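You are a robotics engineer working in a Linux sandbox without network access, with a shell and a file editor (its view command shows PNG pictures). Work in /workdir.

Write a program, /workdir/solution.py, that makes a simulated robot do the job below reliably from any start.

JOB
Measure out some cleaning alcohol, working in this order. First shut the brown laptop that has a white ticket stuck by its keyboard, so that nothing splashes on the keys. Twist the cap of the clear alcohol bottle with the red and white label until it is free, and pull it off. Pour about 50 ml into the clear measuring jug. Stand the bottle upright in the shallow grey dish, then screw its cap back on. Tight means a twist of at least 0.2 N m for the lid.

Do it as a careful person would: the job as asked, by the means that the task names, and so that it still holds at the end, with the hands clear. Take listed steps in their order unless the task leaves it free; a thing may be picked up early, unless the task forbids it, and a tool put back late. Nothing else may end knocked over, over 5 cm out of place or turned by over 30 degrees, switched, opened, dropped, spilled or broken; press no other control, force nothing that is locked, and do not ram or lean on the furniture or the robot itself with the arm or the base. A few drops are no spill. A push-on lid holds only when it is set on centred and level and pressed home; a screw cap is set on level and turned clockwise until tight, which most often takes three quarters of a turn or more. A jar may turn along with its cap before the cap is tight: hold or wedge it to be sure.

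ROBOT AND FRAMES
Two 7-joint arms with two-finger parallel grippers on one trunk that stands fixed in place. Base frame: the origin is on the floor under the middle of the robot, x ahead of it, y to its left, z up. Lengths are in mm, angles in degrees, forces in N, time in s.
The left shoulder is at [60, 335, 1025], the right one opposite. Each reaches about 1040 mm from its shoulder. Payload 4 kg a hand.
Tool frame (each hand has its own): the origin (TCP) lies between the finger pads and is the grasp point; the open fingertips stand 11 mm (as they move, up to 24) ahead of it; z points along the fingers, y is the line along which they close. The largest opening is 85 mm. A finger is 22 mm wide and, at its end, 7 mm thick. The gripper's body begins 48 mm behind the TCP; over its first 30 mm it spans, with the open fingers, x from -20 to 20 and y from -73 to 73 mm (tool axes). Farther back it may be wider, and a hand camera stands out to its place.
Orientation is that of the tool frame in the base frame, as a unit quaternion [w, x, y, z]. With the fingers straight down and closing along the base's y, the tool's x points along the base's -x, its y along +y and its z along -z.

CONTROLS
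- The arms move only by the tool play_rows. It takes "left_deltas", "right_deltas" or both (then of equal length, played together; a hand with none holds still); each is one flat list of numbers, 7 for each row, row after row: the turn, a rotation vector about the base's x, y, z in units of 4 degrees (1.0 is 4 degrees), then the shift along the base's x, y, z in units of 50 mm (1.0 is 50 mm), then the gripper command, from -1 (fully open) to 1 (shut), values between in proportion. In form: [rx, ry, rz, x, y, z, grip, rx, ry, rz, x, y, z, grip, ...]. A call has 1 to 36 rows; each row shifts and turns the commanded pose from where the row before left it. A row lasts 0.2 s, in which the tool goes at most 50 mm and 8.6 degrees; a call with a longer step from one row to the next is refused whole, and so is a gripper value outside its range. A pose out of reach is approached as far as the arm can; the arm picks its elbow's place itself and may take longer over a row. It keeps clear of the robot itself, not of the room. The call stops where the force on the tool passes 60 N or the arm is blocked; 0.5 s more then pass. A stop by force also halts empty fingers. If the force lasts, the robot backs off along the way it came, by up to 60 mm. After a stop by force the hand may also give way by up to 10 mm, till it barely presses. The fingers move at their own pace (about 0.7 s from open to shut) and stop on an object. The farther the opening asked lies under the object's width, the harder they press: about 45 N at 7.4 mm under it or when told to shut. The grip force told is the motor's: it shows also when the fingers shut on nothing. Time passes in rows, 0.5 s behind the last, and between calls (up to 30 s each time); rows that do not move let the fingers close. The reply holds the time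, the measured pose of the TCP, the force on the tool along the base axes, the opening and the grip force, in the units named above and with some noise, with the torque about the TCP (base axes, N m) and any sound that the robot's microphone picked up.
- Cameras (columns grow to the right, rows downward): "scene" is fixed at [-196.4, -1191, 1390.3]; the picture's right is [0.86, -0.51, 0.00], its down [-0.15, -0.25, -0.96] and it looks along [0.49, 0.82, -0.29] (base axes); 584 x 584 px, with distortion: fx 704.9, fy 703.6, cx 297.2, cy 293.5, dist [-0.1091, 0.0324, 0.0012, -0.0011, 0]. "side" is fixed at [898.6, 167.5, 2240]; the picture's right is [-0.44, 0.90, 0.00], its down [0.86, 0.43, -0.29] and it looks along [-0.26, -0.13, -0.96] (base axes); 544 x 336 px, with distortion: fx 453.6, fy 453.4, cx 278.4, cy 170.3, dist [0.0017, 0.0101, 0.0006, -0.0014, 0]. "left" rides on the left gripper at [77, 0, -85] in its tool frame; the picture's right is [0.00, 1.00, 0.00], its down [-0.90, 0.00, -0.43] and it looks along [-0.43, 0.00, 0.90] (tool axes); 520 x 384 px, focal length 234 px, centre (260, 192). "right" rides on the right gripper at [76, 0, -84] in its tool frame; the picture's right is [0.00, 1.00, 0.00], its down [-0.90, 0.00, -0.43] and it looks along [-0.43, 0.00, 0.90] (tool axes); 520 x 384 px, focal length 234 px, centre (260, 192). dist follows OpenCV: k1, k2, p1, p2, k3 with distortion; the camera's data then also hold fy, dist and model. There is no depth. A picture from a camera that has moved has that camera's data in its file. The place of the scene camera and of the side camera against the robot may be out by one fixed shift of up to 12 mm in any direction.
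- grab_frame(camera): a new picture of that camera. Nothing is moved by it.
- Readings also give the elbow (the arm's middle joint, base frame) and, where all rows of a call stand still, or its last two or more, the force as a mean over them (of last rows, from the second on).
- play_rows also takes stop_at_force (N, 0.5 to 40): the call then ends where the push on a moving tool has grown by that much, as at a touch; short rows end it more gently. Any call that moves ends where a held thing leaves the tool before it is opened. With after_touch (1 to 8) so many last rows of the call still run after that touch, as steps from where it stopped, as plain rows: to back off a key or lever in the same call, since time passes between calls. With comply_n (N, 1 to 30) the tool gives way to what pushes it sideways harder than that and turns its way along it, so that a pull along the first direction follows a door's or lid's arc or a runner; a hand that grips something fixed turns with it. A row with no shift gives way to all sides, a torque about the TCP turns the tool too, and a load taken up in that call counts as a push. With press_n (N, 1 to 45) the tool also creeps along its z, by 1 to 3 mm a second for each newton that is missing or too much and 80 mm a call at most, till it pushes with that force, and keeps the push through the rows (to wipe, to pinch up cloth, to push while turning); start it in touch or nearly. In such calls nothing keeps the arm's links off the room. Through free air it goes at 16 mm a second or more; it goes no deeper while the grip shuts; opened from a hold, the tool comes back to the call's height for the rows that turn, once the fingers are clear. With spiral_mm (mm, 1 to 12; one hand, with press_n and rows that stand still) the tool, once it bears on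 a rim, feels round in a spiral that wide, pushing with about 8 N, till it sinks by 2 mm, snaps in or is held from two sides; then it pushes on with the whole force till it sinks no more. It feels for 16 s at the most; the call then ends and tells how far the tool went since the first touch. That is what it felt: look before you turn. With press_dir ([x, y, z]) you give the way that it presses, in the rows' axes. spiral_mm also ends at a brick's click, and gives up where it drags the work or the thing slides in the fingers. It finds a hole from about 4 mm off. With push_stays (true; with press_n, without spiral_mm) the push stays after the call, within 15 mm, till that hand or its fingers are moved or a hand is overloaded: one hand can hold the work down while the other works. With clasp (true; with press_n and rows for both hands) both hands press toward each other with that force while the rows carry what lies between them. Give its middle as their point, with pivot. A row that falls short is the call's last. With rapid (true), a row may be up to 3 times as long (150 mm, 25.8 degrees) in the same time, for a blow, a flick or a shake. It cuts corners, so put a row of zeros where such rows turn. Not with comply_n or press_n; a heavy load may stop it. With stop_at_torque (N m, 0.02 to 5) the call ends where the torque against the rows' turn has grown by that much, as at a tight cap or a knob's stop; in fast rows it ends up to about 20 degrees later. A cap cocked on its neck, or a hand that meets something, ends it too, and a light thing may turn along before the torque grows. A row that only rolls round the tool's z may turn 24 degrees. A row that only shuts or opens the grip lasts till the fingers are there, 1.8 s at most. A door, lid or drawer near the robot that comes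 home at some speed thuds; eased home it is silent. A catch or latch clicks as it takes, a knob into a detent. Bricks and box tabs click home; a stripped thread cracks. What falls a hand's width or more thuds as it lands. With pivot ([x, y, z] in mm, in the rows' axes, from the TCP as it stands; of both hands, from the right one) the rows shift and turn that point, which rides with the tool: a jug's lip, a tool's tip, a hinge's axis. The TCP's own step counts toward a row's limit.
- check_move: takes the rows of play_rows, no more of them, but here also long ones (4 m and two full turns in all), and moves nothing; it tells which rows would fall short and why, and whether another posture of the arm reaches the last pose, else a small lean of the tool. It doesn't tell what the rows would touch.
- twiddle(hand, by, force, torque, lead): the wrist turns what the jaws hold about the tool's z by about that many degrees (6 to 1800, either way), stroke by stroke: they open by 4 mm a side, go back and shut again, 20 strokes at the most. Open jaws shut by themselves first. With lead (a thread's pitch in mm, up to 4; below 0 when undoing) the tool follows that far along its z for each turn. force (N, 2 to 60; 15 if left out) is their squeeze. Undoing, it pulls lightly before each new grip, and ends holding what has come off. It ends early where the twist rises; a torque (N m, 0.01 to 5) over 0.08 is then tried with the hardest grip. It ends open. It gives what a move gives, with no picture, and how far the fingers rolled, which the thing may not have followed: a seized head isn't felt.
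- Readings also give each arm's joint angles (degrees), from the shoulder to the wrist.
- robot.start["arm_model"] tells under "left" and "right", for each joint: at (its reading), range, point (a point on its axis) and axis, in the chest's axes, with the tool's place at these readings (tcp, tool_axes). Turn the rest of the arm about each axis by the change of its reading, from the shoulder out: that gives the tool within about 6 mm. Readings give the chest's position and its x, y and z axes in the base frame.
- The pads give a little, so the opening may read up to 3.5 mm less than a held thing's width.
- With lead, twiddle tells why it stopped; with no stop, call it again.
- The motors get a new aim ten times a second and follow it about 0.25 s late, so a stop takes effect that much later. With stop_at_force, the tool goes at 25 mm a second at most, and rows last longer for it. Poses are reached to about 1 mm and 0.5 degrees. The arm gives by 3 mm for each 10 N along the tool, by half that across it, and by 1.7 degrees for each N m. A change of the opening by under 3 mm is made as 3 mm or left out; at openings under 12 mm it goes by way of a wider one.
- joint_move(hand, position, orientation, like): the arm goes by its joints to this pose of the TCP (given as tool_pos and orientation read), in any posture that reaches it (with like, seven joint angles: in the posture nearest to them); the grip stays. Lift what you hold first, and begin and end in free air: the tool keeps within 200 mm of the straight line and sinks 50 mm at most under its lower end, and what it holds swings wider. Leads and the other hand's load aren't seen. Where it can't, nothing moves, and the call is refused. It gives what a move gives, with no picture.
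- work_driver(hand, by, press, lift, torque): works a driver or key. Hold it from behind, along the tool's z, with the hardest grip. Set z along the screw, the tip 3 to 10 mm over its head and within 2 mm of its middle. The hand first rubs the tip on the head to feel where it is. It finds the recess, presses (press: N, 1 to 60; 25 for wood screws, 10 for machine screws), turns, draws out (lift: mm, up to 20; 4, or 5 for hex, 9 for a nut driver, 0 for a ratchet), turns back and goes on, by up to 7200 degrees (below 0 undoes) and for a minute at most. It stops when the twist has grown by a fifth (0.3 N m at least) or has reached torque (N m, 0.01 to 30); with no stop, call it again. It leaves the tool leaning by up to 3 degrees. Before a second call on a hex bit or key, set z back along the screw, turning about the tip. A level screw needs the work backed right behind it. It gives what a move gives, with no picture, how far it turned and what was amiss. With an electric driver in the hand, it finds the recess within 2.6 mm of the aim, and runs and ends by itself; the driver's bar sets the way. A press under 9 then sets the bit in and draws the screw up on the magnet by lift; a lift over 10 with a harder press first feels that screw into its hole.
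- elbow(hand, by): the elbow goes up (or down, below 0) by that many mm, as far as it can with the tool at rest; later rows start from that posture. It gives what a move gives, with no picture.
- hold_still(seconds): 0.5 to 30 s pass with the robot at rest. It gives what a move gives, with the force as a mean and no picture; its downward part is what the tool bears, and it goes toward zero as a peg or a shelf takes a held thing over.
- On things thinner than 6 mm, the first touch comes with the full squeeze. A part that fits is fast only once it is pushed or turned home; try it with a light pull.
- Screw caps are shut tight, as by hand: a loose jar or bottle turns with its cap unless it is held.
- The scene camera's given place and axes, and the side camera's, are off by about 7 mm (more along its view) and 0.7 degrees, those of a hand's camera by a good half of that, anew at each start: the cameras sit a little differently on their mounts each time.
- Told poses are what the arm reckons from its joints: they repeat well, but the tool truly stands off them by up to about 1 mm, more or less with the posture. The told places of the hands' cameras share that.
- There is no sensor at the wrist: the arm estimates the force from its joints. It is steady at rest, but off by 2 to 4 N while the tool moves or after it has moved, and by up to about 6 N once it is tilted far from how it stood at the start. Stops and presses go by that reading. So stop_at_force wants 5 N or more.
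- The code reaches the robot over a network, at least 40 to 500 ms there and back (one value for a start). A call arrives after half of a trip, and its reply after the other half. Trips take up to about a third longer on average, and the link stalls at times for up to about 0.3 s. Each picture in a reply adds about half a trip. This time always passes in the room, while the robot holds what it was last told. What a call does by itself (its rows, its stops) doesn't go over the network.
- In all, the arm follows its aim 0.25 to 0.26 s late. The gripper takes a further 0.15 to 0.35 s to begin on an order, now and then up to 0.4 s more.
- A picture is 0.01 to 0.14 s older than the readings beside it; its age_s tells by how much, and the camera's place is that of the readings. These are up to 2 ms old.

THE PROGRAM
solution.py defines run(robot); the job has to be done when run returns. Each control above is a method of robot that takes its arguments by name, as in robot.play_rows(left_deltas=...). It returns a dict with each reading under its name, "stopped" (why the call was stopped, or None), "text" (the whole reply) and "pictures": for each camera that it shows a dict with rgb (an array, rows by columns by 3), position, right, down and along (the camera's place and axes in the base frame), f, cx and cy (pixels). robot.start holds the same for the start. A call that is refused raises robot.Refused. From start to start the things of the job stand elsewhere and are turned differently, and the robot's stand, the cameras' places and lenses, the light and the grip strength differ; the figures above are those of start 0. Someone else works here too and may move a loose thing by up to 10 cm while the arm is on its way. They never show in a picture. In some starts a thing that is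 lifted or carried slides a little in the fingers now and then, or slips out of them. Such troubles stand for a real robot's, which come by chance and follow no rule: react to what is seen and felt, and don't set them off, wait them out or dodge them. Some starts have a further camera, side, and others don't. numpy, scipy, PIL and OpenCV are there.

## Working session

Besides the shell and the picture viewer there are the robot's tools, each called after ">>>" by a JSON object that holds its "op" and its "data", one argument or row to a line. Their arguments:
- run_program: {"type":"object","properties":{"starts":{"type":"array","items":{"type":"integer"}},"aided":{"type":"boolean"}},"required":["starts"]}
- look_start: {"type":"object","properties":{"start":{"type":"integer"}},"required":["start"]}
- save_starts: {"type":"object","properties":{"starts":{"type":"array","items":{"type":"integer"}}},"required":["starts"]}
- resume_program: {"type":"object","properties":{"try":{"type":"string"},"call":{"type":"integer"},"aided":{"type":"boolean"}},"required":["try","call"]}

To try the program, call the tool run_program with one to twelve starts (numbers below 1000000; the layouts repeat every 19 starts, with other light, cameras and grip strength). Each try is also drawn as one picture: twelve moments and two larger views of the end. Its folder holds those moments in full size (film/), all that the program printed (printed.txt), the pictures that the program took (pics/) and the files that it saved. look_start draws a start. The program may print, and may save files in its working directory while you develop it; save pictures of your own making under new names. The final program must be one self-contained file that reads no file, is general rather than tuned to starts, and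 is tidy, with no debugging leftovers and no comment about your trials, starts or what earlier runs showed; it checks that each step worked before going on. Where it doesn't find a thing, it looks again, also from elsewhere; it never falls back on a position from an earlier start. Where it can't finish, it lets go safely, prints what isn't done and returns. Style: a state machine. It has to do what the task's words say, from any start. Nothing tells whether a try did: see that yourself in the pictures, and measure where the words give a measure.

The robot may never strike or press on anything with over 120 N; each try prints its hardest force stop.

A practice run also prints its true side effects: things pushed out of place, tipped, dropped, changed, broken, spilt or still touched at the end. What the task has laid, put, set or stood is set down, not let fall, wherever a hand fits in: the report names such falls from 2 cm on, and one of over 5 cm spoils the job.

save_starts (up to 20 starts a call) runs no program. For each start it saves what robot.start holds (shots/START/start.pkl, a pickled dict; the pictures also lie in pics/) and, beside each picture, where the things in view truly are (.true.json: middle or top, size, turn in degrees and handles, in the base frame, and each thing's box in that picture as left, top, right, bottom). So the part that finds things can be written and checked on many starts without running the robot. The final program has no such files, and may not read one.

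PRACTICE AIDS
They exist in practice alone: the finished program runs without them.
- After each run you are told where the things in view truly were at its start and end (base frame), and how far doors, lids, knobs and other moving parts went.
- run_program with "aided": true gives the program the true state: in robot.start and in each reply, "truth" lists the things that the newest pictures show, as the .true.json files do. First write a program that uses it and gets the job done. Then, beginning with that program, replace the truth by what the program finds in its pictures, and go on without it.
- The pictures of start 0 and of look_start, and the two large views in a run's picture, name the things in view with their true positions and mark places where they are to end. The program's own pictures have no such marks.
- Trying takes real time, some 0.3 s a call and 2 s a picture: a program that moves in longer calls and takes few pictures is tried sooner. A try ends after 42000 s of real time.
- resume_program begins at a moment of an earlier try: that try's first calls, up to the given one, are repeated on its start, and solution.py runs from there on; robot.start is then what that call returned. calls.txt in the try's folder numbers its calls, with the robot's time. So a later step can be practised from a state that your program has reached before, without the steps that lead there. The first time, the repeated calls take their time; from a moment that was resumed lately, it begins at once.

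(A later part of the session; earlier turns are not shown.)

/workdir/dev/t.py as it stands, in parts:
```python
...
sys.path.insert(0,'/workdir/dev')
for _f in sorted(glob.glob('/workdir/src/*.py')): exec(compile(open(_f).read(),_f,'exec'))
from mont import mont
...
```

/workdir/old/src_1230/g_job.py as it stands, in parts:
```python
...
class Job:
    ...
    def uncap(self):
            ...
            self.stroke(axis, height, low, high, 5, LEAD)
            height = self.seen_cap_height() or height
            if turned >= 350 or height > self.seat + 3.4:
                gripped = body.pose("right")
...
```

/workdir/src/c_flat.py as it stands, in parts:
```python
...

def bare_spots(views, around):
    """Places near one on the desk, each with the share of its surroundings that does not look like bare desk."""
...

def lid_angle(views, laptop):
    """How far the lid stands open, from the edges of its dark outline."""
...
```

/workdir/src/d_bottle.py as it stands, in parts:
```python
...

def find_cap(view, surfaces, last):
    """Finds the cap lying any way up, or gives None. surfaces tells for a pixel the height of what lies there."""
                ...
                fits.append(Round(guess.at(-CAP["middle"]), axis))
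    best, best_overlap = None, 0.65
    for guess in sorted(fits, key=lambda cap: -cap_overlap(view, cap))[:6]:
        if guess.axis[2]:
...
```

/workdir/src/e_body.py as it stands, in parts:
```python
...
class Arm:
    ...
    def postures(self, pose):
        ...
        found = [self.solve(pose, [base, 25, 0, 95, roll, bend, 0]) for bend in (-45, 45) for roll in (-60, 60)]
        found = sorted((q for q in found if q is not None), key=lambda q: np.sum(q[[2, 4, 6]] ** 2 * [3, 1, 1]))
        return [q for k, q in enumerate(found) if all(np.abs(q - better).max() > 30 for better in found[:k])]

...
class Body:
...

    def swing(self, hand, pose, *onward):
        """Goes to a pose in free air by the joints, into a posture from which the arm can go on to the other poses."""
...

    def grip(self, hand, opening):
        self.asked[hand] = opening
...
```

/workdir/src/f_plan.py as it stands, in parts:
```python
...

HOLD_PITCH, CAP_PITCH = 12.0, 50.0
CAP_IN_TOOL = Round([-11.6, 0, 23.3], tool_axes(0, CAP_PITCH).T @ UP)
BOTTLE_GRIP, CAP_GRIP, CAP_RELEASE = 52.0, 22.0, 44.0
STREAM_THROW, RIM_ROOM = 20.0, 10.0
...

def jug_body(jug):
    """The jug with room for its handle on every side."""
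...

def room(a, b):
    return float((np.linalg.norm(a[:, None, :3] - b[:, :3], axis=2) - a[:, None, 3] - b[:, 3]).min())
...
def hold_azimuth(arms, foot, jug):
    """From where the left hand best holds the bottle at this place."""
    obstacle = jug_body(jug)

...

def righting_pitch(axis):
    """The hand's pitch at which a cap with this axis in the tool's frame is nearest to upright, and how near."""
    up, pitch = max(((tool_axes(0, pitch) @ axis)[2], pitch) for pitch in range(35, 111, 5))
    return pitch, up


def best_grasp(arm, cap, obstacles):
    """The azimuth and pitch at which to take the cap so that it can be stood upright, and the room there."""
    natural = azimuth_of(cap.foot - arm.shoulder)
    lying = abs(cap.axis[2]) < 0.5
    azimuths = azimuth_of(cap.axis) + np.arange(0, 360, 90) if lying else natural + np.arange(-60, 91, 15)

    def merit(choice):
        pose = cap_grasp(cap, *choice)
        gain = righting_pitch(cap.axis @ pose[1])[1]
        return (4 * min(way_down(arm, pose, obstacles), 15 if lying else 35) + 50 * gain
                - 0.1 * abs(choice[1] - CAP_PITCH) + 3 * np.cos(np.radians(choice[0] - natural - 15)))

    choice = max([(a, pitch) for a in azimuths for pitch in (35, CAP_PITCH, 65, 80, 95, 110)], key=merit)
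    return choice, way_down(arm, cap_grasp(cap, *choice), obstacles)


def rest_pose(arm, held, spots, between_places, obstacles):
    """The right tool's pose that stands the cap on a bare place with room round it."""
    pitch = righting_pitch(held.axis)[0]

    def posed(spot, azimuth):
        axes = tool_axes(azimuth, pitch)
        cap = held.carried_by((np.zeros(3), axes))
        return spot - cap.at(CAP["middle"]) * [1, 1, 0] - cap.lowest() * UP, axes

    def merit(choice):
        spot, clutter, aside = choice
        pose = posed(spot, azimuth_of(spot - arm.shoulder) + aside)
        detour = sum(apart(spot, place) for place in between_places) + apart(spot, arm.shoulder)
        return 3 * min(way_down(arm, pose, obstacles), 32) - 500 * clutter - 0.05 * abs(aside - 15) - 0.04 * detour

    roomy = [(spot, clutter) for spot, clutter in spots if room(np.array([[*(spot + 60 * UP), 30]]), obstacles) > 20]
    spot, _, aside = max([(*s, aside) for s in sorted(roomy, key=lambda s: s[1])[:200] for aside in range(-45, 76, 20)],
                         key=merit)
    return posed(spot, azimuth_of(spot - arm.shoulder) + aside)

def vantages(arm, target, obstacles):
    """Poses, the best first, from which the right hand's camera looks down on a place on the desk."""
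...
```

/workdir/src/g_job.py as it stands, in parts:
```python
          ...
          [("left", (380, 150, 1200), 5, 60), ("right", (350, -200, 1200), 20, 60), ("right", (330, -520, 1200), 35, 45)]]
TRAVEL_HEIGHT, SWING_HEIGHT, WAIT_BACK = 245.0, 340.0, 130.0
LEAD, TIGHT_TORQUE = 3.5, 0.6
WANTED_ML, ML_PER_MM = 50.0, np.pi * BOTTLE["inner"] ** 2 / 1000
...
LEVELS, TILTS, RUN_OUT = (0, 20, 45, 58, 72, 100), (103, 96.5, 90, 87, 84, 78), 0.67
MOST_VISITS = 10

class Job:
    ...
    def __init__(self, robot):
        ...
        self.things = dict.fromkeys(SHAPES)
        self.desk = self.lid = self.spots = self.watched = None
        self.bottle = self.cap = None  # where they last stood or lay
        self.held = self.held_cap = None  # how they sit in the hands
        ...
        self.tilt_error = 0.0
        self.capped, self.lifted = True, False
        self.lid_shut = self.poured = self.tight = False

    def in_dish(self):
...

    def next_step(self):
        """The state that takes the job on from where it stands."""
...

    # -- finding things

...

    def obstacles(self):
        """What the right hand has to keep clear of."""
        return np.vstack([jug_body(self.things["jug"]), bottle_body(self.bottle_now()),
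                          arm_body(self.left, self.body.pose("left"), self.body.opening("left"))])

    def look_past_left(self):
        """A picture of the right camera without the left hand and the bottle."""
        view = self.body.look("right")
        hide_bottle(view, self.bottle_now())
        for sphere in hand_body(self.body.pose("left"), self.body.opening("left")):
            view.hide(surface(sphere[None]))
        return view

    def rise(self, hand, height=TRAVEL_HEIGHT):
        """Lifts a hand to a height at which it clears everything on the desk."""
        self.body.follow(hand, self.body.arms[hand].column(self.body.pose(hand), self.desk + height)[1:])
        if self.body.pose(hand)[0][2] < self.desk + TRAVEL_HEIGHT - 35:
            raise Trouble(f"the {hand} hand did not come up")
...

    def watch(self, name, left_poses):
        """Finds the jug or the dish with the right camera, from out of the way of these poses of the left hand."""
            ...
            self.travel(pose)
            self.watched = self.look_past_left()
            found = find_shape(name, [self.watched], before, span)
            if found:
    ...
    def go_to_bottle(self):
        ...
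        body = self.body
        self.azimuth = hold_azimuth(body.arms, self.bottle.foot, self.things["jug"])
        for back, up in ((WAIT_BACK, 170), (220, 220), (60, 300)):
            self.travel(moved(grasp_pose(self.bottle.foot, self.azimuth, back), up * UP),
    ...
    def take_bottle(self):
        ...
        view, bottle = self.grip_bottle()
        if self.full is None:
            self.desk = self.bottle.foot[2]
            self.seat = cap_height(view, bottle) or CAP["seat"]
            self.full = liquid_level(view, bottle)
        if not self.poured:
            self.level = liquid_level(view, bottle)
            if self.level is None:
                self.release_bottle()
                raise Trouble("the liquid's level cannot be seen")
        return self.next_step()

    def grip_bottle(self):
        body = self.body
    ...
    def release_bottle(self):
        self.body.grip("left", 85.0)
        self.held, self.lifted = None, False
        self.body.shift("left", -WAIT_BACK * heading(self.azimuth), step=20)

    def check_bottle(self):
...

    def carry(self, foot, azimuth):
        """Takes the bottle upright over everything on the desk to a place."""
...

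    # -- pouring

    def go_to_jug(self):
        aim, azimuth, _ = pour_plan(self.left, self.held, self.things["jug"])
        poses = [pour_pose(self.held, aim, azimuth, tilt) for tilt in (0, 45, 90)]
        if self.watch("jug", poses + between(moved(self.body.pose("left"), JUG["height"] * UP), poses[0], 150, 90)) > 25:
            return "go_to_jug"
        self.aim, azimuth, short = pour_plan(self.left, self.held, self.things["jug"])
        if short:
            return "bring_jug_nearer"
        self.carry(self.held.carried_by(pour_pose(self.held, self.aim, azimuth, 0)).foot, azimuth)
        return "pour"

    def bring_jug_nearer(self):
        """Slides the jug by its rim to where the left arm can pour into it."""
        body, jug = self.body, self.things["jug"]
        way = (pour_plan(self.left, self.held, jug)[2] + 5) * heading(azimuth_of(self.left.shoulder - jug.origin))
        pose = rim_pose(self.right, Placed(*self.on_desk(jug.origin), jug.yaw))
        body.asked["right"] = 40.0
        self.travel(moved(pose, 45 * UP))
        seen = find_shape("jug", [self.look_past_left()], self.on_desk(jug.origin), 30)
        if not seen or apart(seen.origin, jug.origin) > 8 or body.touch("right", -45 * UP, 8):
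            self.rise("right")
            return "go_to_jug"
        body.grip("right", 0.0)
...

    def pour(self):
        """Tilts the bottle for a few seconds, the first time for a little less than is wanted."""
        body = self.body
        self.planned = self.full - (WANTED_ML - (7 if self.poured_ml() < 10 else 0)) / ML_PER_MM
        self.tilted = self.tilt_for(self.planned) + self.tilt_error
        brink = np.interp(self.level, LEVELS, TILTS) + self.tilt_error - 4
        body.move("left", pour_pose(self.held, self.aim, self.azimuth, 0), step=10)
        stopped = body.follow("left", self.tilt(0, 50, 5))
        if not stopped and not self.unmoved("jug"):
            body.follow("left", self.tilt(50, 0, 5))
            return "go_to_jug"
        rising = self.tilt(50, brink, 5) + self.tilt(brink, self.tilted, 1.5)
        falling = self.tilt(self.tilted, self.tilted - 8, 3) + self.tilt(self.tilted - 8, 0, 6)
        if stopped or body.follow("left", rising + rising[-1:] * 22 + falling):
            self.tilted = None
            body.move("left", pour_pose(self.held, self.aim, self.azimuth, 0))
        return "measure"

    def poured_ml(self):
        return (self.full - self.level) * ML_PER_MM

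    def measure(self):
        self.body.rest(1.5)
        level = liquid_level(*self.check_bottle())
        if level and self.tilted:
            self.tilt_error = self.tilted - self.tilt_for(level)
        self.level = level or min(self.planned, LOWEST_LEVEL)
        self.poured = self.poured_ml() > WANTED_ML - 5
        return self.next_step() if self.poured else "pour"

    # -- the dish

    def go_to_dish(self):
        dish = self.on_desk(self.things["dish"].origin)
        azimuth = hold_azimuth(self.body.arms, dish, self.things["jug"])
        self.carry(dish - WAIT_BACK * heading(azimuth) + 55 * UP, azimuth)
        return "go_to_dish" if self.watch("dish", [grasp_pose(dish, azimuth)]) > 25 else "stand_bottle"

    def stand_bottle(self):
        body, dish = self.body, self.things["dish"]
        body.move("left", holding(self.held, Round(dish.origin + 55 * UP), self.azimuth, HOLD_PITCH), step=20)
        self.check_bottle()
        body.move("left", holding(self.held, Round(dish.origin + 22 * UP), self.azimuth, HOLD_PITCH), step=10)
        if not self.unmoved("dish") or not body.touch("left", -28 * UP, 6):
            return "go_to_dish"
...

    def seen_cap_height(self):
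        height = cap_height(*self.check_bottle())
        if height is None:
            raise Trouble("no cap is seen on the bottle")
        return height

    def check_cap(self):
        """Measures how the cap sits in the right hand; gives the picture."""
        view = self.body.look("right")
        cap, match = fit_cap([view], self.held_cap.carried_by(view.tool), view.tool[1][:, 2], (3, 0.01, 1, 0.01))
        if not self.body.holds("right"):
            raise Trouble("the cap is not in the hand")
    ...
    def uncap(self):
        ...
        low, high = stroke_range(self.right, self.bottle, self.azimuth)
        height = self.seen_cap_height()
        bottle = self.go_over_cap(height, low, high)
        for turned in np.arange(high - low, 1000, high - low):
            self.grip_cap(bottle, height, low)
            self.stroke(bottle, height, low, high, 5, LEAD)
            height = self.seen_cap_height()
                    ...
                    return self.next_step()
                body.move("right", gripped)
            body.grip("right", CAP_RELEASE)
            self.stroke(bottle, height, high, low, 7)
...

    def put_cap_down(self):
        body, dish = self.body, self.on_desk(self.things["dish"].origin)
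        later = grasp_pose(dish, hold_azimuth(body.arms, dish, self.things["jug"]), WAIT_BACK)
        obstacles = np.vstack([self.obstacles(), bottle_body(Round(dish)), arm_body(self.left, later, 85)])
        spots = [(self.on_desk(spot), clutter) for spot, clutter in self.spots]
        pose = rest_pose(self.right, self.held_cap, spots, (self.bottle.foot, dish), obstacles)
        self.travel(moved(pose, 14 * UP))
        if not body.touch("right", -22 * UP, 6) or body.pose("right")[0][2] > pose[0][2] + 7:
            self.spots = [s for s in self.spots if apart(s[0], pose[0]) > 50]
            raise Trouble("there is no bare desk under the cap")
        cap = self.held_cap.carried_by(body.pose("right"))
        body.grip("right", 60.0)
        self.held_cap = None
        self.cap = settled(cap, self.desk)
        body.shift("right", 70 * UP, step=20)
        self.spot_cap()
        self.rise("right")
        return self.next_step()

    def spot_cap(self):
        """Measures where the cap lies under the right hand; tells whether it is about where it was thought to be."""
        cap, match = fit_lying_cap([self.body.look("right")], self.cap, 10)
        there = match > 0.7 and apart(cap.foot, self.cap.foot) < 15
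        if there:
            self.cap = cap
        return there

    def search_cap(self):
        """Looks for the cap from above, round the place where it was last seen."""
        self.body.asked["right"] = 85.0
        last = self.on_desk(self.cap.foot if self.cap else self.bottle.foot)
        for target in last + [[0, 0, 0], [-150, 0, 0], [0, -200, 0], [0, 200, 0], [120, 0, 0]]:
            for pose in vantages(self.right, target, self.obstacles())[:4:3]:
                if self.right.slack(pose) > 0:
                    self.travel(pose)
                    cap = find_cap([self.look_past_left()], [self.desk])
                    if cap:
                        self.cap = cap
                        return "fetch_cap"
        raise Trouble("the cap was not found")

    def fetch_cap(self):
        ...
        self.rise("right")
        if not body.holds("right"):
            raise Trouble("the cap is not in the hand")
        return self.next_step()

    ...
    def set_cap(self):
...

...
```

```bash
cd /workdir; cat > dev/ed.py <<'E'
def sub(f,a,b):
    s=open(f).read(); assert s.count(a)==1,(f,a,s.count(a)); open(f,'w').write(s.replace(a,b))
def block(f,start,end,new):
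    s=open(f).read(); assert s.count(start)==1,(f,start,s.count(start)); i=s.index(start); j=s.index(end,i+1) if end else len(s); open(f,'w').write(s[:i]+new+s[j:])
A,B,C,D,E,F,G=['/workdir/src/'+n+'.py' for n in 'a_geom b_view c_flat d_bottle e_body f_plan g_job'.split()]
E
python3 - <<'X'
exec(open('/workdir/dev/ed.py').read())
block(D,'def find_cap(','    best, best_overlap','''def find_cap(view, desk, laptop, last):
    """Finds the cap lying any way up on the desk or on the shut laptop, or gives None.
    Where its ends cannot be told apart, they are taken to lie as they did last."""
    guesses = []
    for spot in red_spots(view):
        x, y, _ = laptop.own(view.on_level(spot, desk + LAPTOP["shut"] + CAP["middle"]))
        z = desk + LAPTOP["shut"] * (-LAPTOP["depth"] < x < 0 and abs(y) < LAPTOP["half"])
        for axis, up in [(UP, CAP["middle"])] + [(heading(a), CAP["radius"]) for a in range(0, 180, 20)]:
            guesses += [Round(view.on_level(spot, z + up) - CAP["middle"] * axis, axis)] * int(view.ray(spot)[2] < -0.3)
''')
sub(D,'sorted(fits, key=lambda cap: -cap_overlap(view, cap))','sorted(guesses, key=lambda cap: -cap_overlap(view, cap))')
block(C,'def bare_spots(','def lid_angle(','''def cluttered(view, points, plain):
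    """Which points do not look like bare desk, whose colour is that of most of the plain points."""
    uv = view.project(points)
    rough = np.ptp([view.sample(view.layers["light"], uv + step) for step in ((0, 0), (2, 0), (0, 2))], axis=0) > 0.07
    colour = np.log((view.sample(view.rgb, uv) + 10) / np.median(view.sample(view.rgb, view.project(plain)) + 10, 0))
    odd = (np.abs(colour.mean(-1)) > 0.5) | (np.abs(colour[..., 0] - colour[..., 2]) > 0.2)
    return rough | odd | ~view.sees(points)


def disc(inner, outer):
    return np.vstack([r * heading(np.arange(0, 360, 15)) for r in np.arange(inner, outer, 4)])


def bare_spots(views, around):
    """Places near one on the desk, each with the share of its surroundings that does not look like bare desk."""
    spots = around + box(range(-300, 301, 20), range(-300, 301, 20), (0,))
    plain = spots[np.linalg.norm(spots - around, axis=1) < 160]
    return list(zip(spots, np.min([cluttered(view, spots[:, None] + disc(3, 56), plain).mean(1) for view in views], 0)))


''')
sub(E,'''        found = sorted((q for q in found if q is not None), key=lambda q: np.sum(q[[2, 4, 6]] ** 2 * [3, 1, 1]))
''','''        found = sorted((q for q in found if q is not None and abs(q[2]) < 45),
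                       key=lambda q: np.sum(q[[2, 4, 6]] ** 2 * [3, 1, 1]))
''')
block(E,'    def swing(','    def grip(','''    def by_joints(self, hand, pose, like, may_halve=True):
        """Goes to a pose in a posture; by way of the posture half way there if it is refused in one go."""
        x, y, z, w = Rotation.from_matrix(pose[1]).as_quat().tolist()
        try:
            self.reply = self.robot.joint_move(hand=hand, position=pose[0].tolist(),
                                               orientation=[w, x, y, z], like=like.tolist())
        except self.robot.Refused:
            middle = (like + self.reply[hand + "_joint angles"]) / 2
            halfway = self.arms[hand].forward(middle)[:2]
            if not may_halve or halfway[0][2] < min(pose[0][2], self.pose(hand)[0][2]) - 50:
                raise
            self.by_joints(hand, halfway, middle, False)
            self.by_joints(hand, pose, like, False)
        self.settled = False
        if self.reply["stopped"]:
            raise Trouble(f"the {hand} arm was stopped: {self.reply['stopped']}")

    def swing(self, hand, pose, *onward):
        """Goes to a pose in free air by the joints, into a posture from which the arm can go on to the other poses."""
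        postures = self.arms[hand].postures(pose)
        for like in postures + postures[:len(postures) > 1]:
            with contextlib.suppress(self.robot.Refused):
                self.by_joints(hand, pose, like)
                if not onward or self.can_follow(hand, route(pose, *onward)):
                    break
        if not self.arrived(hand, pose):
            self.move(hand, pose)

''')
block(F,'def jug_body(','def room(','''def jug_body(jug, spread):
    """The jug, with room for its handle within spread degrees of where it is."""
    wall = [(a, *sphere) for a in range(0, 360, 20) for sphere in ((58, 133, 14), (42, 95, 20), (38, 55, 20), (36, 20, 18))]
    handle = [(a, *sphere) for a in range(-spread, spread + 1, 20) for sphere in ((78, 105, 24), (70, 55, 28))]
    return np.array([[*jug.point(out * heading(a) + height * UP), r] for a, out, height, r in wall + handle])


def laptop_body(laptop):
    """The rim of the shut laptop."""
    r = LAPTOP["shut"] / 2 - 2
    rim = joined(sides((r - LAPTOP["depth"], -r), (r - LAPTOP["half"], LAPTOP["half"] - r), r + 2, r))[0]
    return np.column_stack([laptop.point(rim), np.full(len(rim), r)])


''')
sub(F,'obstacle = jug_body(jug)','obstacle = jug_body(jug, 180)')
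block(F,'def righting_pitch(','def vantages(','''def righting_pitch(axis):
    """The hand's pitch at which a cap with this axis in the tool's frame is nearest to upright, and how near."""
    up, pitch = max(((tool_axes(0, pitch) @ axis)[2], pitch) for pitch in range(PITCHES[0], PITCHES[-1] + 1, 5))
    return pitch, up


def best_grasp(arm, cap, obstacles, view):
    """The azimuth and pitch at which to take the cap so that it can be turned toward upright, and the room there."""
    natural = azimuth_of(cap.foot - arm.shoulder)
    lying = abs(cap.axis[2]) < 0.5
    azimuths = azimuth_of(cap.axis) + np.arange(0, 360, 90) if lying else natural + np.arange(-75, 106, 15)
    under = np.append(cap.at(CAP["middle"])[:2], cap.lowest())
    finger_places = box((-12, -6, 0, 6), (-31, -27, -23, 23, 27, 31), (0,))

    def merit(choice):
        pose = cap_grasp(cap, *choice)
        clutter = cluttered(view, under + finger_places @ turn(UP, choice[0]).T, under + disc(24, 50)).mean()
        return (4 * min(way_down(arm, pose, obstacles), 35 if cap.axis[2] > 0.5 else 10) - 60 * clutter
                + 100 * righting_pitch(cap.axis @ pose[1])[1]
                - 0.1 * abs(choice[1] - CAP_PITCH) + 3 * np.cos(np.radians(choice[0] - natural - 15)))

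    choice = max([(a, pitch) for a in azimuths for pitch in PITCHES], key=merit)
    return choice, way_down(arm, cap_grasp(cap, *choice), obstacles)


def rest_pose(arm, held, spots, between_places, obstacles):
    """The right tool's pose that lays the cap, as nearly upright as it can, on a bare place with room round it.
    A cap that is not upright yet gets room to be turned on."""
    pitch, up = righting_pitch(held.axis)

    def posed(spot, aside, pitch):
        axes = tool_axes(azimuth_of(spot - arm.shoulder) + aside, pitch)
        cap = held.carried_by((np.zeros(3), axes))
        return spot - cap.at(CAP["middle"]) * [1, 1, 0] - cap.lowest() * UP, axes

    def merit(choice):
        spot, clutter, aside = choice
        pitches = {pitch, CAP_PITCH if up > 0.7 else PITCHES[0], CAP_PITCH if up > 0.7 else PITCHES[-1]}
        free = min(way_down(arm, posed(spot, aside, p), obstacles) for p in pitches)
        detour = sum(apart(spot, place) for place in between_places) + apart(spot, arm.shoulder)
        return 3 * min(free, 32) - 500 * clutter - 0.05 * abs(aside - 15) - 0.04 * detour

    roomy = [(spot, clutter) for spot, clutter in spots if room(np.array([[*(spot + 60 * UP), 30]]), obstacles) > 20
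             and arm.slack(posed(spot, 15, pitch)) > -30]
    if not roomy:
        raise Trouble("there is no place for the cap")
    spot, _, aside = max([(*s, aside) for s in sorted(roomy, key=lambda s: s[1])[:150] for aside in range(-45, 76, 20)],
                         key=merit)
    return posed(spot, aside, pitch)


''')
sub(F,'HOLD_PITCH, CAP_PITCH = 12.0, 50.0\n','HOLD_PITCH, CAP_PITCH = 12.0, 50.0\nPITCHES = (30, 40, CAP_PITCH, 70, 90, 105, 120)  # at which a cap on the desk may be taken\n')

sub(G,'''        self.desk = self.lid = self.spots = self.watched = None
''','''        self.desk = self.lid = self.spots = self.watched = self.cap_view = None
''')
sub(G,'''        self.capped, self.lifted = True, False
''','''        self.capped, self.lifted = True, False
        self.stray = False  # the cap is off and not standing upright at a place chosen for it
''')
block(G,'    def next_step(','    # -- finding things','''    def at_bottle(self):
        return np.linalg.norm(self.body.pose("left")[0] - self.bottle_now().at(GRIP_HEIGHT)) < WAIT_BACK + 20

    def slid(self):
        """Whether the bottle has slid so far in the fingers that it needs a new grip."""
        return -self.held.foot @ self.held.axis > GRIP_HEIGHT + MOST_SLIDE

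    def next_step(self):
        """The state that takes the job on from where it stands."""
        placed = self.poured and self.in_dish()
        if not self.lid_shut:
            return "survey"
        if self.held_cap and (self.stray or not placed or self.held_cap.axis @ CAP_IN_TOOL.axis < 0.92):
            return "put_cap_down"
        if self.stray:
            return "fetch_cap" if self.cap_view else "search_cap"
        if placed and self.at_bottle() and (self.tight or not self.capped):
            return "let_go" if self.tight else "set_cap" if self.held_cap else "fetch_cap"
        if not self.held:
            return "go_to_bottle"
        if placed:
            return "tighten"
        if self.poured:
            return "go_to_dish"
        if self.slid():
            return "regrip"
        return "measure" if self.tilted else "uncap" if self.capped else "go_to_jug"

''')
block(G,'    def obstacles(','    def rise(','''    def obstacles(self):
        """What the right hand has to keep clear of."""
        return np.vstack([jug_body(self.things["jug"], 20), laptop_body(self.things["laptop"]), bottle_body(self.bottle_now()),
                          arm_body(self.left, self.body.pose("left"), self.body.opening("left"))])

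    def look_past_left(self, correct_mount=False):
        """A picture of the right camera without the left hand and the bottle."""
        body, view = self.body, self.body.look("right")
        if correct_mount:
            body.mounts["right"] = fit_mount(view, self.bottle_now(), body.mounts["right"])
            view.mount_at(body.mounts["right"])
        hide_bottle(view, self.bottle_now())
        for sphere in hand_body(body.pose("left"), body.opening("left")):
            view.hide(surface(sphere[None]))
        return view

''')
sub(G,'''            self.watched = self.look_past_left()
''','''            self.watched = self.look_past_left(correct_mount=True)
''')
sub(G,'''    def watch(self''','''    def park(self, hand):
        pose = station(*PARKED[hand])
        if not self.body.arrived(hand, pose):
            self.travel(pose, hand=hand)

    def watch(self''')
sub(G,'''        self.azimuth = hold_azimuth(body.arms, self.bottle.foot, self.things["jug"])
        for back''','''        self.park("right")
        self.azimuth = hold_azimuth(body.arms, self.bottle.foot, self.things["jug"])
        for back''')
block(G,'''        if self.full is None:
''','    def grip_bottle(','''        if self.full is None:
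            self.desk = self.bottle.foot[2]
            self.seat = cap_height(view, bottle) or CAP["seat"]
            self.full = self.level = liquid_level(view, bottle)
            if self.full is None:
                self.release_bottle()
                raise Trouble("the liquid's level cannot be seen")
        return self.next_step()

''')
block(G,'    def carry(','    # -- pouring','''    def hold_at(self, foot, azimuth):
        return holding(self.held, Round(foot), azimuth, HOLD_PITCH)

    def lift(self):
        """Takes the bottle straight up, till its foot clears everything on the desk."""
        self.lifted = True
        self.body.move("left", self.hold_at(self.on_desk(self.bottle_now().foot) + CARRY_HEIGHT * UP, self.azimuth),
                       step=20, degrees=4)

    def carry(self, foot, azimuth):
        """Takes the lifted bottle across to a place, and down."""
        self.azimuth = azimuth
        self.body.move("left", self.hold_at(self.on_desk(foot) + CARRY_HEIGHT * UP, azimuth), self.hold_at(foot, azimuth),
                       step=20, degrees=4)

    def regrip(self):
        """Stands the bottle where it was taken from and lets go of it."""
        self.lift()
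        self.carry(self.bottle.at(60), hold_azimuth(self.body.arms, self.bottle.foot, self.things["jug"]))
        if not self.body.touch("left", -70 * UP, 6):
            raise Trouble("the bottle did not come to stand")
        self.release_bottle()
        return self.next_step()

''')
block(G,'    def go_to_jug(','    def bring_jug_nearer(','''    def go_to_jug(self):
        aim, azimuth, _ = pour_plan(self.left, self.held, self.things["jug"])
        poses = [pour_pose(self.held, aim, azimuth, tilt) for tilt in (0, 45, 90)]
        raised = self.hold_at(self.on_desk(self.bottle_now().foot) + CARRY_HEIGHT * UP, self.azimuth)
        if self.watch("jug", poses + between(raised, moved(poses[0], 35 * UP), 150, 90) + [raised]) > 25:
            return "go_to_jug"
        if pour_plan(self.left, self.held, self.things["jug"])[2]:
            return "bring_jug_nearer"
        self.lift()
        self.check_bottle()
        if self.slid():
            return "regrip"
        self.aim, azimuth, _ = pour_plan(self.left, self.held, self.things["jug"])
        self.carry(self.held.carried_by(pour_pose(self.held, self.aim, azimuth, 0)).foot, azimuth)
        self.check_bottle()
        return "regrip" if self.slid() else "pour"

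''')
block(G,'    def pour(self):','    def poured_ml(','''    def pour(self):
        """Tilts the bottle for a few seconds, the first time for a little less than is wanted."""
        body = self.body
        body.move("left", pour_pose(self.held, self.aim, self.azimuth, 0), *self.tilt(0, READY_TILT, 5), step=20)
        self.check_bottle()
        if self.slid() or not self.unmoved("jug"):
            body.move("left", *self.tilt(READY_TILT, 0, 5), step=20)
            return self.next_step()
        self.planned = self.full - (WANTED_ML - (7 if self.poured_ml() < 10 else 0)) / ML_PER_MM
        self.tilted = self.tilt_for(self.planned) + self.tilt_error
        brink = np.interp(self.level, LEVELS, TILTS) + self.tilt_error - 4
        rising = self.tilt(READY_TILT, brink, 5) + self.tilt(brink, self.tilted, 1.5)
        falling = self.tilt(self.tilted, self.tilted - 8, 3) + self.tilt(self.tilted - 8, 0, 6)
        if body.follow("left", rising + rising[-1:] * 22 + falling):
            self.planned = None
            body.move("left", pour_pose(self.held, self.aim, self.azimuth, 0))
        return "measure"

''')
block(G,'    def measure(self):','    def stand_bottle(','''    def measure(self):
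        """Reads the level, and learns from it how the next tilt has to differ from the table."""
        self.body.rest(1.5)
        level = liquid_level(*self.check_bottle())
        if self.slid():
            return "regrip"
        if level and self.planned:
            self.tilt_error = self.tilted - self.tilt_for(level)
        self.level, self.tilted = level or min(self.planned or self.level, LOWEST_LEVEL), None
        self.poured = self.poured_ml() > WANTED_ML - 5
        return "pour" if self.lifted and not self.poured else self.next_step()

    # -- the dish

    def go_to_dish(self):
        dish = self.on_desk(self.things["dish"].origin)
        azimuth = hold_azimuth(self.body.arms, dish, self.things["jug"])
        self.lift()
        self.carry(dish - WAIT_BACK * heading(azimuth) + 75 * UP, azimuth)
        self.check_bottle()
        return "go_to_dish" if self.watch("dish", [grasp_pose(dish, azimuth)]) > 25 else "stand_bottle"

''')
sub(G,'''        body.move("left", holding(self.held, Round(dish.origin + 55 * UP), self.azimuth, HOLD_PITCH), step=20)
        self.check_bottle()
        body.move("left", holding(self.held, Round(dish.origin + 22 * UP), self.azimuth, HOLD_PITCH), step=10)
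''','''        body.move("left", self.hold_at(dish.origin + 60 * UP, self.azimuth), step=20)
        self.check_bottle()
        body.move("left", self.hold_at(dish.origin + 22 * UP, self.azimuth), step=10)
''')
block(G,'    def seen_cap_height(','    def check_cap(self','''    def seen_cap_height(self):
        """The height of the cap on the bottle, as the left camera sees it; None if it sees none."""
        view = self.body.look("left")
        return cap_height(view, self.held and fit_held(view, self.bottle_now(), True) or self.bottle_now())

    def lose_cap(self, last):
        self.cap, self.held_cap, self.cap_view = settled(last, self.desk), None, None
        self.capped, self.stray = False, True
        return "search_cap"

''')
sub(G,'''        height = self.seen_cap_height()
        bottle = self.go_over_cap(height, low, high)
''','''        height = self.seen_cap_height()
        if height is None:
            return self.lose_cap(self.bottle)
        bottle = self.go_over_cap(height, low, high)
''')
sub(G,'''            height = self.seen_cap_height()
            if turned >= 350''','''            height = self.seen_cap_height() or height
            if turned >= 350''')
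sub(G,'''                body.move("right", gripped)
''','''                if not body.holds("right"):
                    return self.lose_cap(self.bottle)
                body.move("right", gripped)
''')
block(G,'    def put_cap_down(','    def check_cap_from_left(','''    def put_cap_down(self):
        body, dish = self.body, self.on_desk(self.things["dish"].origin)
        coming = [arm_body(self.left, grasp_pose(foot, hold_azimuth(body.arms, foot, self.things["jug"]), back), 85)
                  for foot in (self.bottle.foot, dish) for back in (0, WAIT_BACK)]
        obstacles = np.vstack([self.obstacles(), bottle_body(Round(dish)), *coming])
        spots = [(self.on_desk(spot), clutter) for spot, clutter in self.spots]
        here = body.pose("right")[0]
        pose = rest_pose(self.right, self.held_cap, spots, (here, dish), obstacles)
        self.travel(moved(pose, 14 * UP))
        if not body.touch("right", -22 * UP, 6) or body.pose("right")[0][2] > pose[0][2] + 10:
            self.spots = [s for s in self.spots if apart(s[0], pose[0]) > 50]
            raise Trouble("there is no bare desk under the cap")
        self.cap = settled(self.held_cap.carried_by(body.pose("right")), self.desk)
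        body.grip("right", 60.0)
        self.held_cap = None
        body.shift("right", 70 * UP, step=20)
        self.stray = not self.spot_cap() or self.cap.axis[2] < 0.9
        self.rise("right")
        return self.next_step()

    def spot_cap(self):
        """Looks for the cap with the right camera; tells whether it lies about as it was thought to."""
        view, before = self.look_past_left(), self.cap
        seen = find_cap(view, self.desk, self.things["laptop"], before)
        self.cap, self.cap_view = seen or before, seen and view
        return bool(seen) and apart(seen.foot, before.foot) < 15 and seen.axis @ before.axis > 0.95

    def clear_left(self):
        """Takes the left hand off the standing bottle and out of the way."""
        if self.held:
            self.release_bottle()
        self.park("left")

    def search_cap(self):
        """Looks for the cap on the bottle's neck, then from above, round the place where it was last seen."""
        self.park("right")
        if self.at_bottle() and self.seen_cap_height():
            self.capped, self.stray = True, False
            return self.next_step()
        self.clear_left()
        self.body.asked["right"] = 85.0
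        for shift in ((0, 0, 0), (-200, 0, 0), (0, -250, 0), (0, 250, 0), (150, 0, 0)):
            for pose in vantages(self.right, self.on_desk(self.cap.foot) + shift, self.obstacles())[:6:5]:
                if self.right.slack(pose) > 0:
                    self.travel(pose)
                    self.spot_cap()
                    if self.cap_view:
                        return "fetch_cap"
        raise Trouble("the cap was not found")

    def fetch_cap(self):
        body = self.body
        if self.stray:
            self.clear_left()
        (azimuth, pitch), free = best_grasp(self.right, self.cap, self.obstacles(), self.cap_view)
        if free < -8:
            self.stray = True
            raise Trouble("there is no room to take the cap")
        body.asked["right"] = 60.0
        self.travel(moved(cap_grasp(self.cap, azimuth, pitch), 70 * UP), cap_grasp(self.cap, azimuth, pitch))
        if not self.spot_cap():
            self.stray = True
            return self.next_step()
        body.asked["right"] = CAP_RELEASE
        body.move("right", moved(cap_grasp(self.cap, azimuth, pitch), 35 * UP), step=15)
        body.touch("right", -35 * UP, 10)
        endways = abs(self.cap.axis @ body.pose("right")[1][:, 1]) > 0.7
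        body.grip("right", CAP["height"] - 8 if endways else CAP_GRIP)
        self.held_cap = self.cap.in_tool(body.pose("right"))
        self.rise("right")
        if not body.holds("right"):
            raise Trouble("the cap is not in the hand")
        return self.next_step()

''')
sub(G,'''        body.grip("left", 85.0)
        self.held = None
        body.move("left", moved(''','''        body.grip("left", 85.0)
        self.held = None
        self.check_standing()
        body.move("left", moved(''')
sub(G,"self.held_cap, self.cap, self.capped = None, None, True","self.held_cap, self.capped = None, True")
sub(G,'''        bottle = self.go_over_cap(height, high, low)
''','''        if height is None:
            return self.lose_cap(self.bottle)
        bottle = self.go_over_cap(height, high, low)
''')
block(G,'''            reached = azimuth_of(''','''        self.rise("right")
        return self.next_step() if self.tight''','''            reached = azimuth_of(body.pose("right")[1][:, 2])
            body.grip("right", CAP_RELEASE)
            body.shift("right", CLEAR_OF_CAP * UP, step=12)
            before, height = height, self.seen_cap_height()
            if height is None:
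                raise Trouble("no cap is seen on the bottle")
            seated += height < self.seat + 0.5
            jammed += bool(stopped) and not seated and height > before - 0.3
            self.tight = seated >= (2 if stopped else 3)
            if self.tight or jammed == 2:
                break
            self.stroke(bottle, height + CLEAR_OF_CAP, reached, high, 7)
''')
block(G,'''        if self.held_cap and not body.holds("right"):
''','''        steps = {"shutting''','''        if self.held_cap and not body.holds("right"):
            self.lose_cap(self.held_cap.carried_by(body.pose("right")))
        if not self.held_cap:
            body.grip("right", max(body.asked["right"], CAP_RELEASE))
        self.park("right")
        if not self.held:
            self.rise("left", SWING_HEIGHT)
        return self.next_step()

    def give_up(self):
        """Sets down what the hands hold, takes them clear and tells what is left."""
        for needed, step in ((self.held_cap, self.put_cap_down), (self.lifted, self.regrip),
                             (self.lid_shut, lambda: self.park("right")), (self.lid_shut, self.clear_left)):
            with contextlib.suppress(Trouble, self.body.robot.Refused):
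                if needed:
                    step()
''')
sub(G,'''TRAVEL_HEIGHT, SWING_HEIGHT, WAIT_BACK = 245.0, 340.0, 130.0
''','''TRAVEL_HEIGHT, SWING_HEIGHT, CARRY_HEIGHT = 245.0, 340.0, 190.0
WAIT_BACK, CLEAR_OF_CAP, MOST_SLIDE, READY_TILT = 130.0, 24.0, 16.0, 50.0
''')
sub(G,'MOST_VISITS = 10','MOST_VISITS = 12')
X
cat > /tmp/f2.py <<'E'
exec(open('/workdir/dev/t.py').read())
HELD=Round(tool_axes(0,12).T@(-80*UP)+[0,0,0],tool_axes(0,12).T@UP)
def one(d):
    out=[]; V=rviews(d); M=rmounts(d); held=HELD; m=M['right']
    for v in V:
        T=v.truth
        if v.name.endswith('left'):
            if 55<v.opening<62 and 'go_to' in v.name or 'measure' in v.name:
                b=fit_held(v,held.carried_by(v.tool),False); held=b.in_tool(v.tool) if b else held
            continue
        bottle=held.carried_by(pose_in(v.last,'left'))
        if 'go_to_jug' in v.name or 'go_to_dish' in v.name:
            n=v.name.split('_')[3]; xy=tr(T,n)[0]; e=[]
            for k in (0,1):
                if k: m2=fit_mount(v,bottle,m); ch=m2 is not m; m=m2; v.mount_at(m)
                f=find_shape(n,[v],np.append(xy,760),20); e.append(f and (f.origin[:2]-xy).round(1))
            out.append('%s %s %s -> %s %s'%(d[5:],n,e[0],e[1],ch))
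            if len(out)>2: break
    return out
for r in sum(pmap(one,sorted(glob.glob('runs/02[02]_*'))),[]): print(r)
E
python3 /tmp/f2.py
```

```text
020_start146 jug [-0.2 -0.5] -> [ 0.3 -0.4] True
020_start146 dish [-2.  -0.3] -> [-1.5 -1.1] True
020_start153 jug [1.2 1.9] -> [1.2 1.9] False
020_start153 dish [0.7 1.7] -> [-1.1 -3.6] True
020_start160 jug [0.3 1.8] -> [-0.2  0.4] True
020_start160 dish [0.3 2. ] -> [-0.1 -2.9] True
022_start158 jug [-2.8 -4.3] -> [-2.8 -4.3] False
022_start158 dish [-2.6 -5.4] -> [-2.9 -3.4] True
022_start159 jug [-0.4  1.6] -> [-0.4  1.6] False
022_start159 dish [-1.6  2. ] -> [-1.3 -0.1] True
022_start161 jug [1.3 0.2] -> [ 0.6 -0.4] True
022_start161 jug [0.6 0.2] -> [-0.2 -0.4] False
022_start161 jug [0.5 0.7] -> [-0.2  0.1] False
022_start165 jug [ 0.6 -0.5] -> [ 0.9 -0.3] True
022_start165 dish [-1.4 -1.4] -> [-0.7 -0.9] True
022_start166 jug [-5.5  0.6] -> [-2.5  0.8] True
022_start166 dish [-4.1 -2.4] -> [-1.1 -0.7] True
022_start167 jug [-1.5  2.9] -> [-1.2 -0.4] True
022_start167 dish [-4.6  2.6] -> [-1.8 -2.9] True
022_start168 jug [0.6 1. ] -> [0.6 1. ] False
022_start168 dish [-0.6  0.2] -> [-0.5 -1.3] True
022_start172 jug [-0.2  2.1] -> [-0.6  0.6] True
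022_start172 dish [-1.   1.2] -> [-0.8 -2. ] True
```

```bash
cd /workdir; ls; ls src dev; wc -l src/*.py; ls runs | tail -30
```

```text
dev
old
pics
runs
shots
solution.py
src
start0
view
dev:
cal.py
dry.py
ed.py
kin.py
layouts.pk
lg.sh
log.py
mk.sh
mk2.sh
mont.py
rec.py
slides.py
strokes.py
summ.py
t.py
vis.py
x1.py
x2.py
x3.py
x4.py
x5.py
x_lib.py

src:
a_geom.py
b_view.py
c_flat.py
d_bottle.py
e_body.py
f_plan.py
g_job.py
   75 src/a_geom.py
  178 src/b_view.py
  146 src/c_flat.py
  309 src/d_bottle.py
  222 src/e_body.py
  228 src/f_plan.py
  653 src/g_job.py
 1811 total
012_start124
012_start125
012_start126
012_start127
013_start124
013_start125
013_start126
013_start127
014_start124
015_start124
016_start124
017_start141
017_start143
017_start145
017_start150
018_start150
019_start150
020_start146
020_start148
020_start153
020_start160
021_start150
022_start158
022_start159
022_start161
022_start165
022_start166
022_start167
022_start168
022_start172
```

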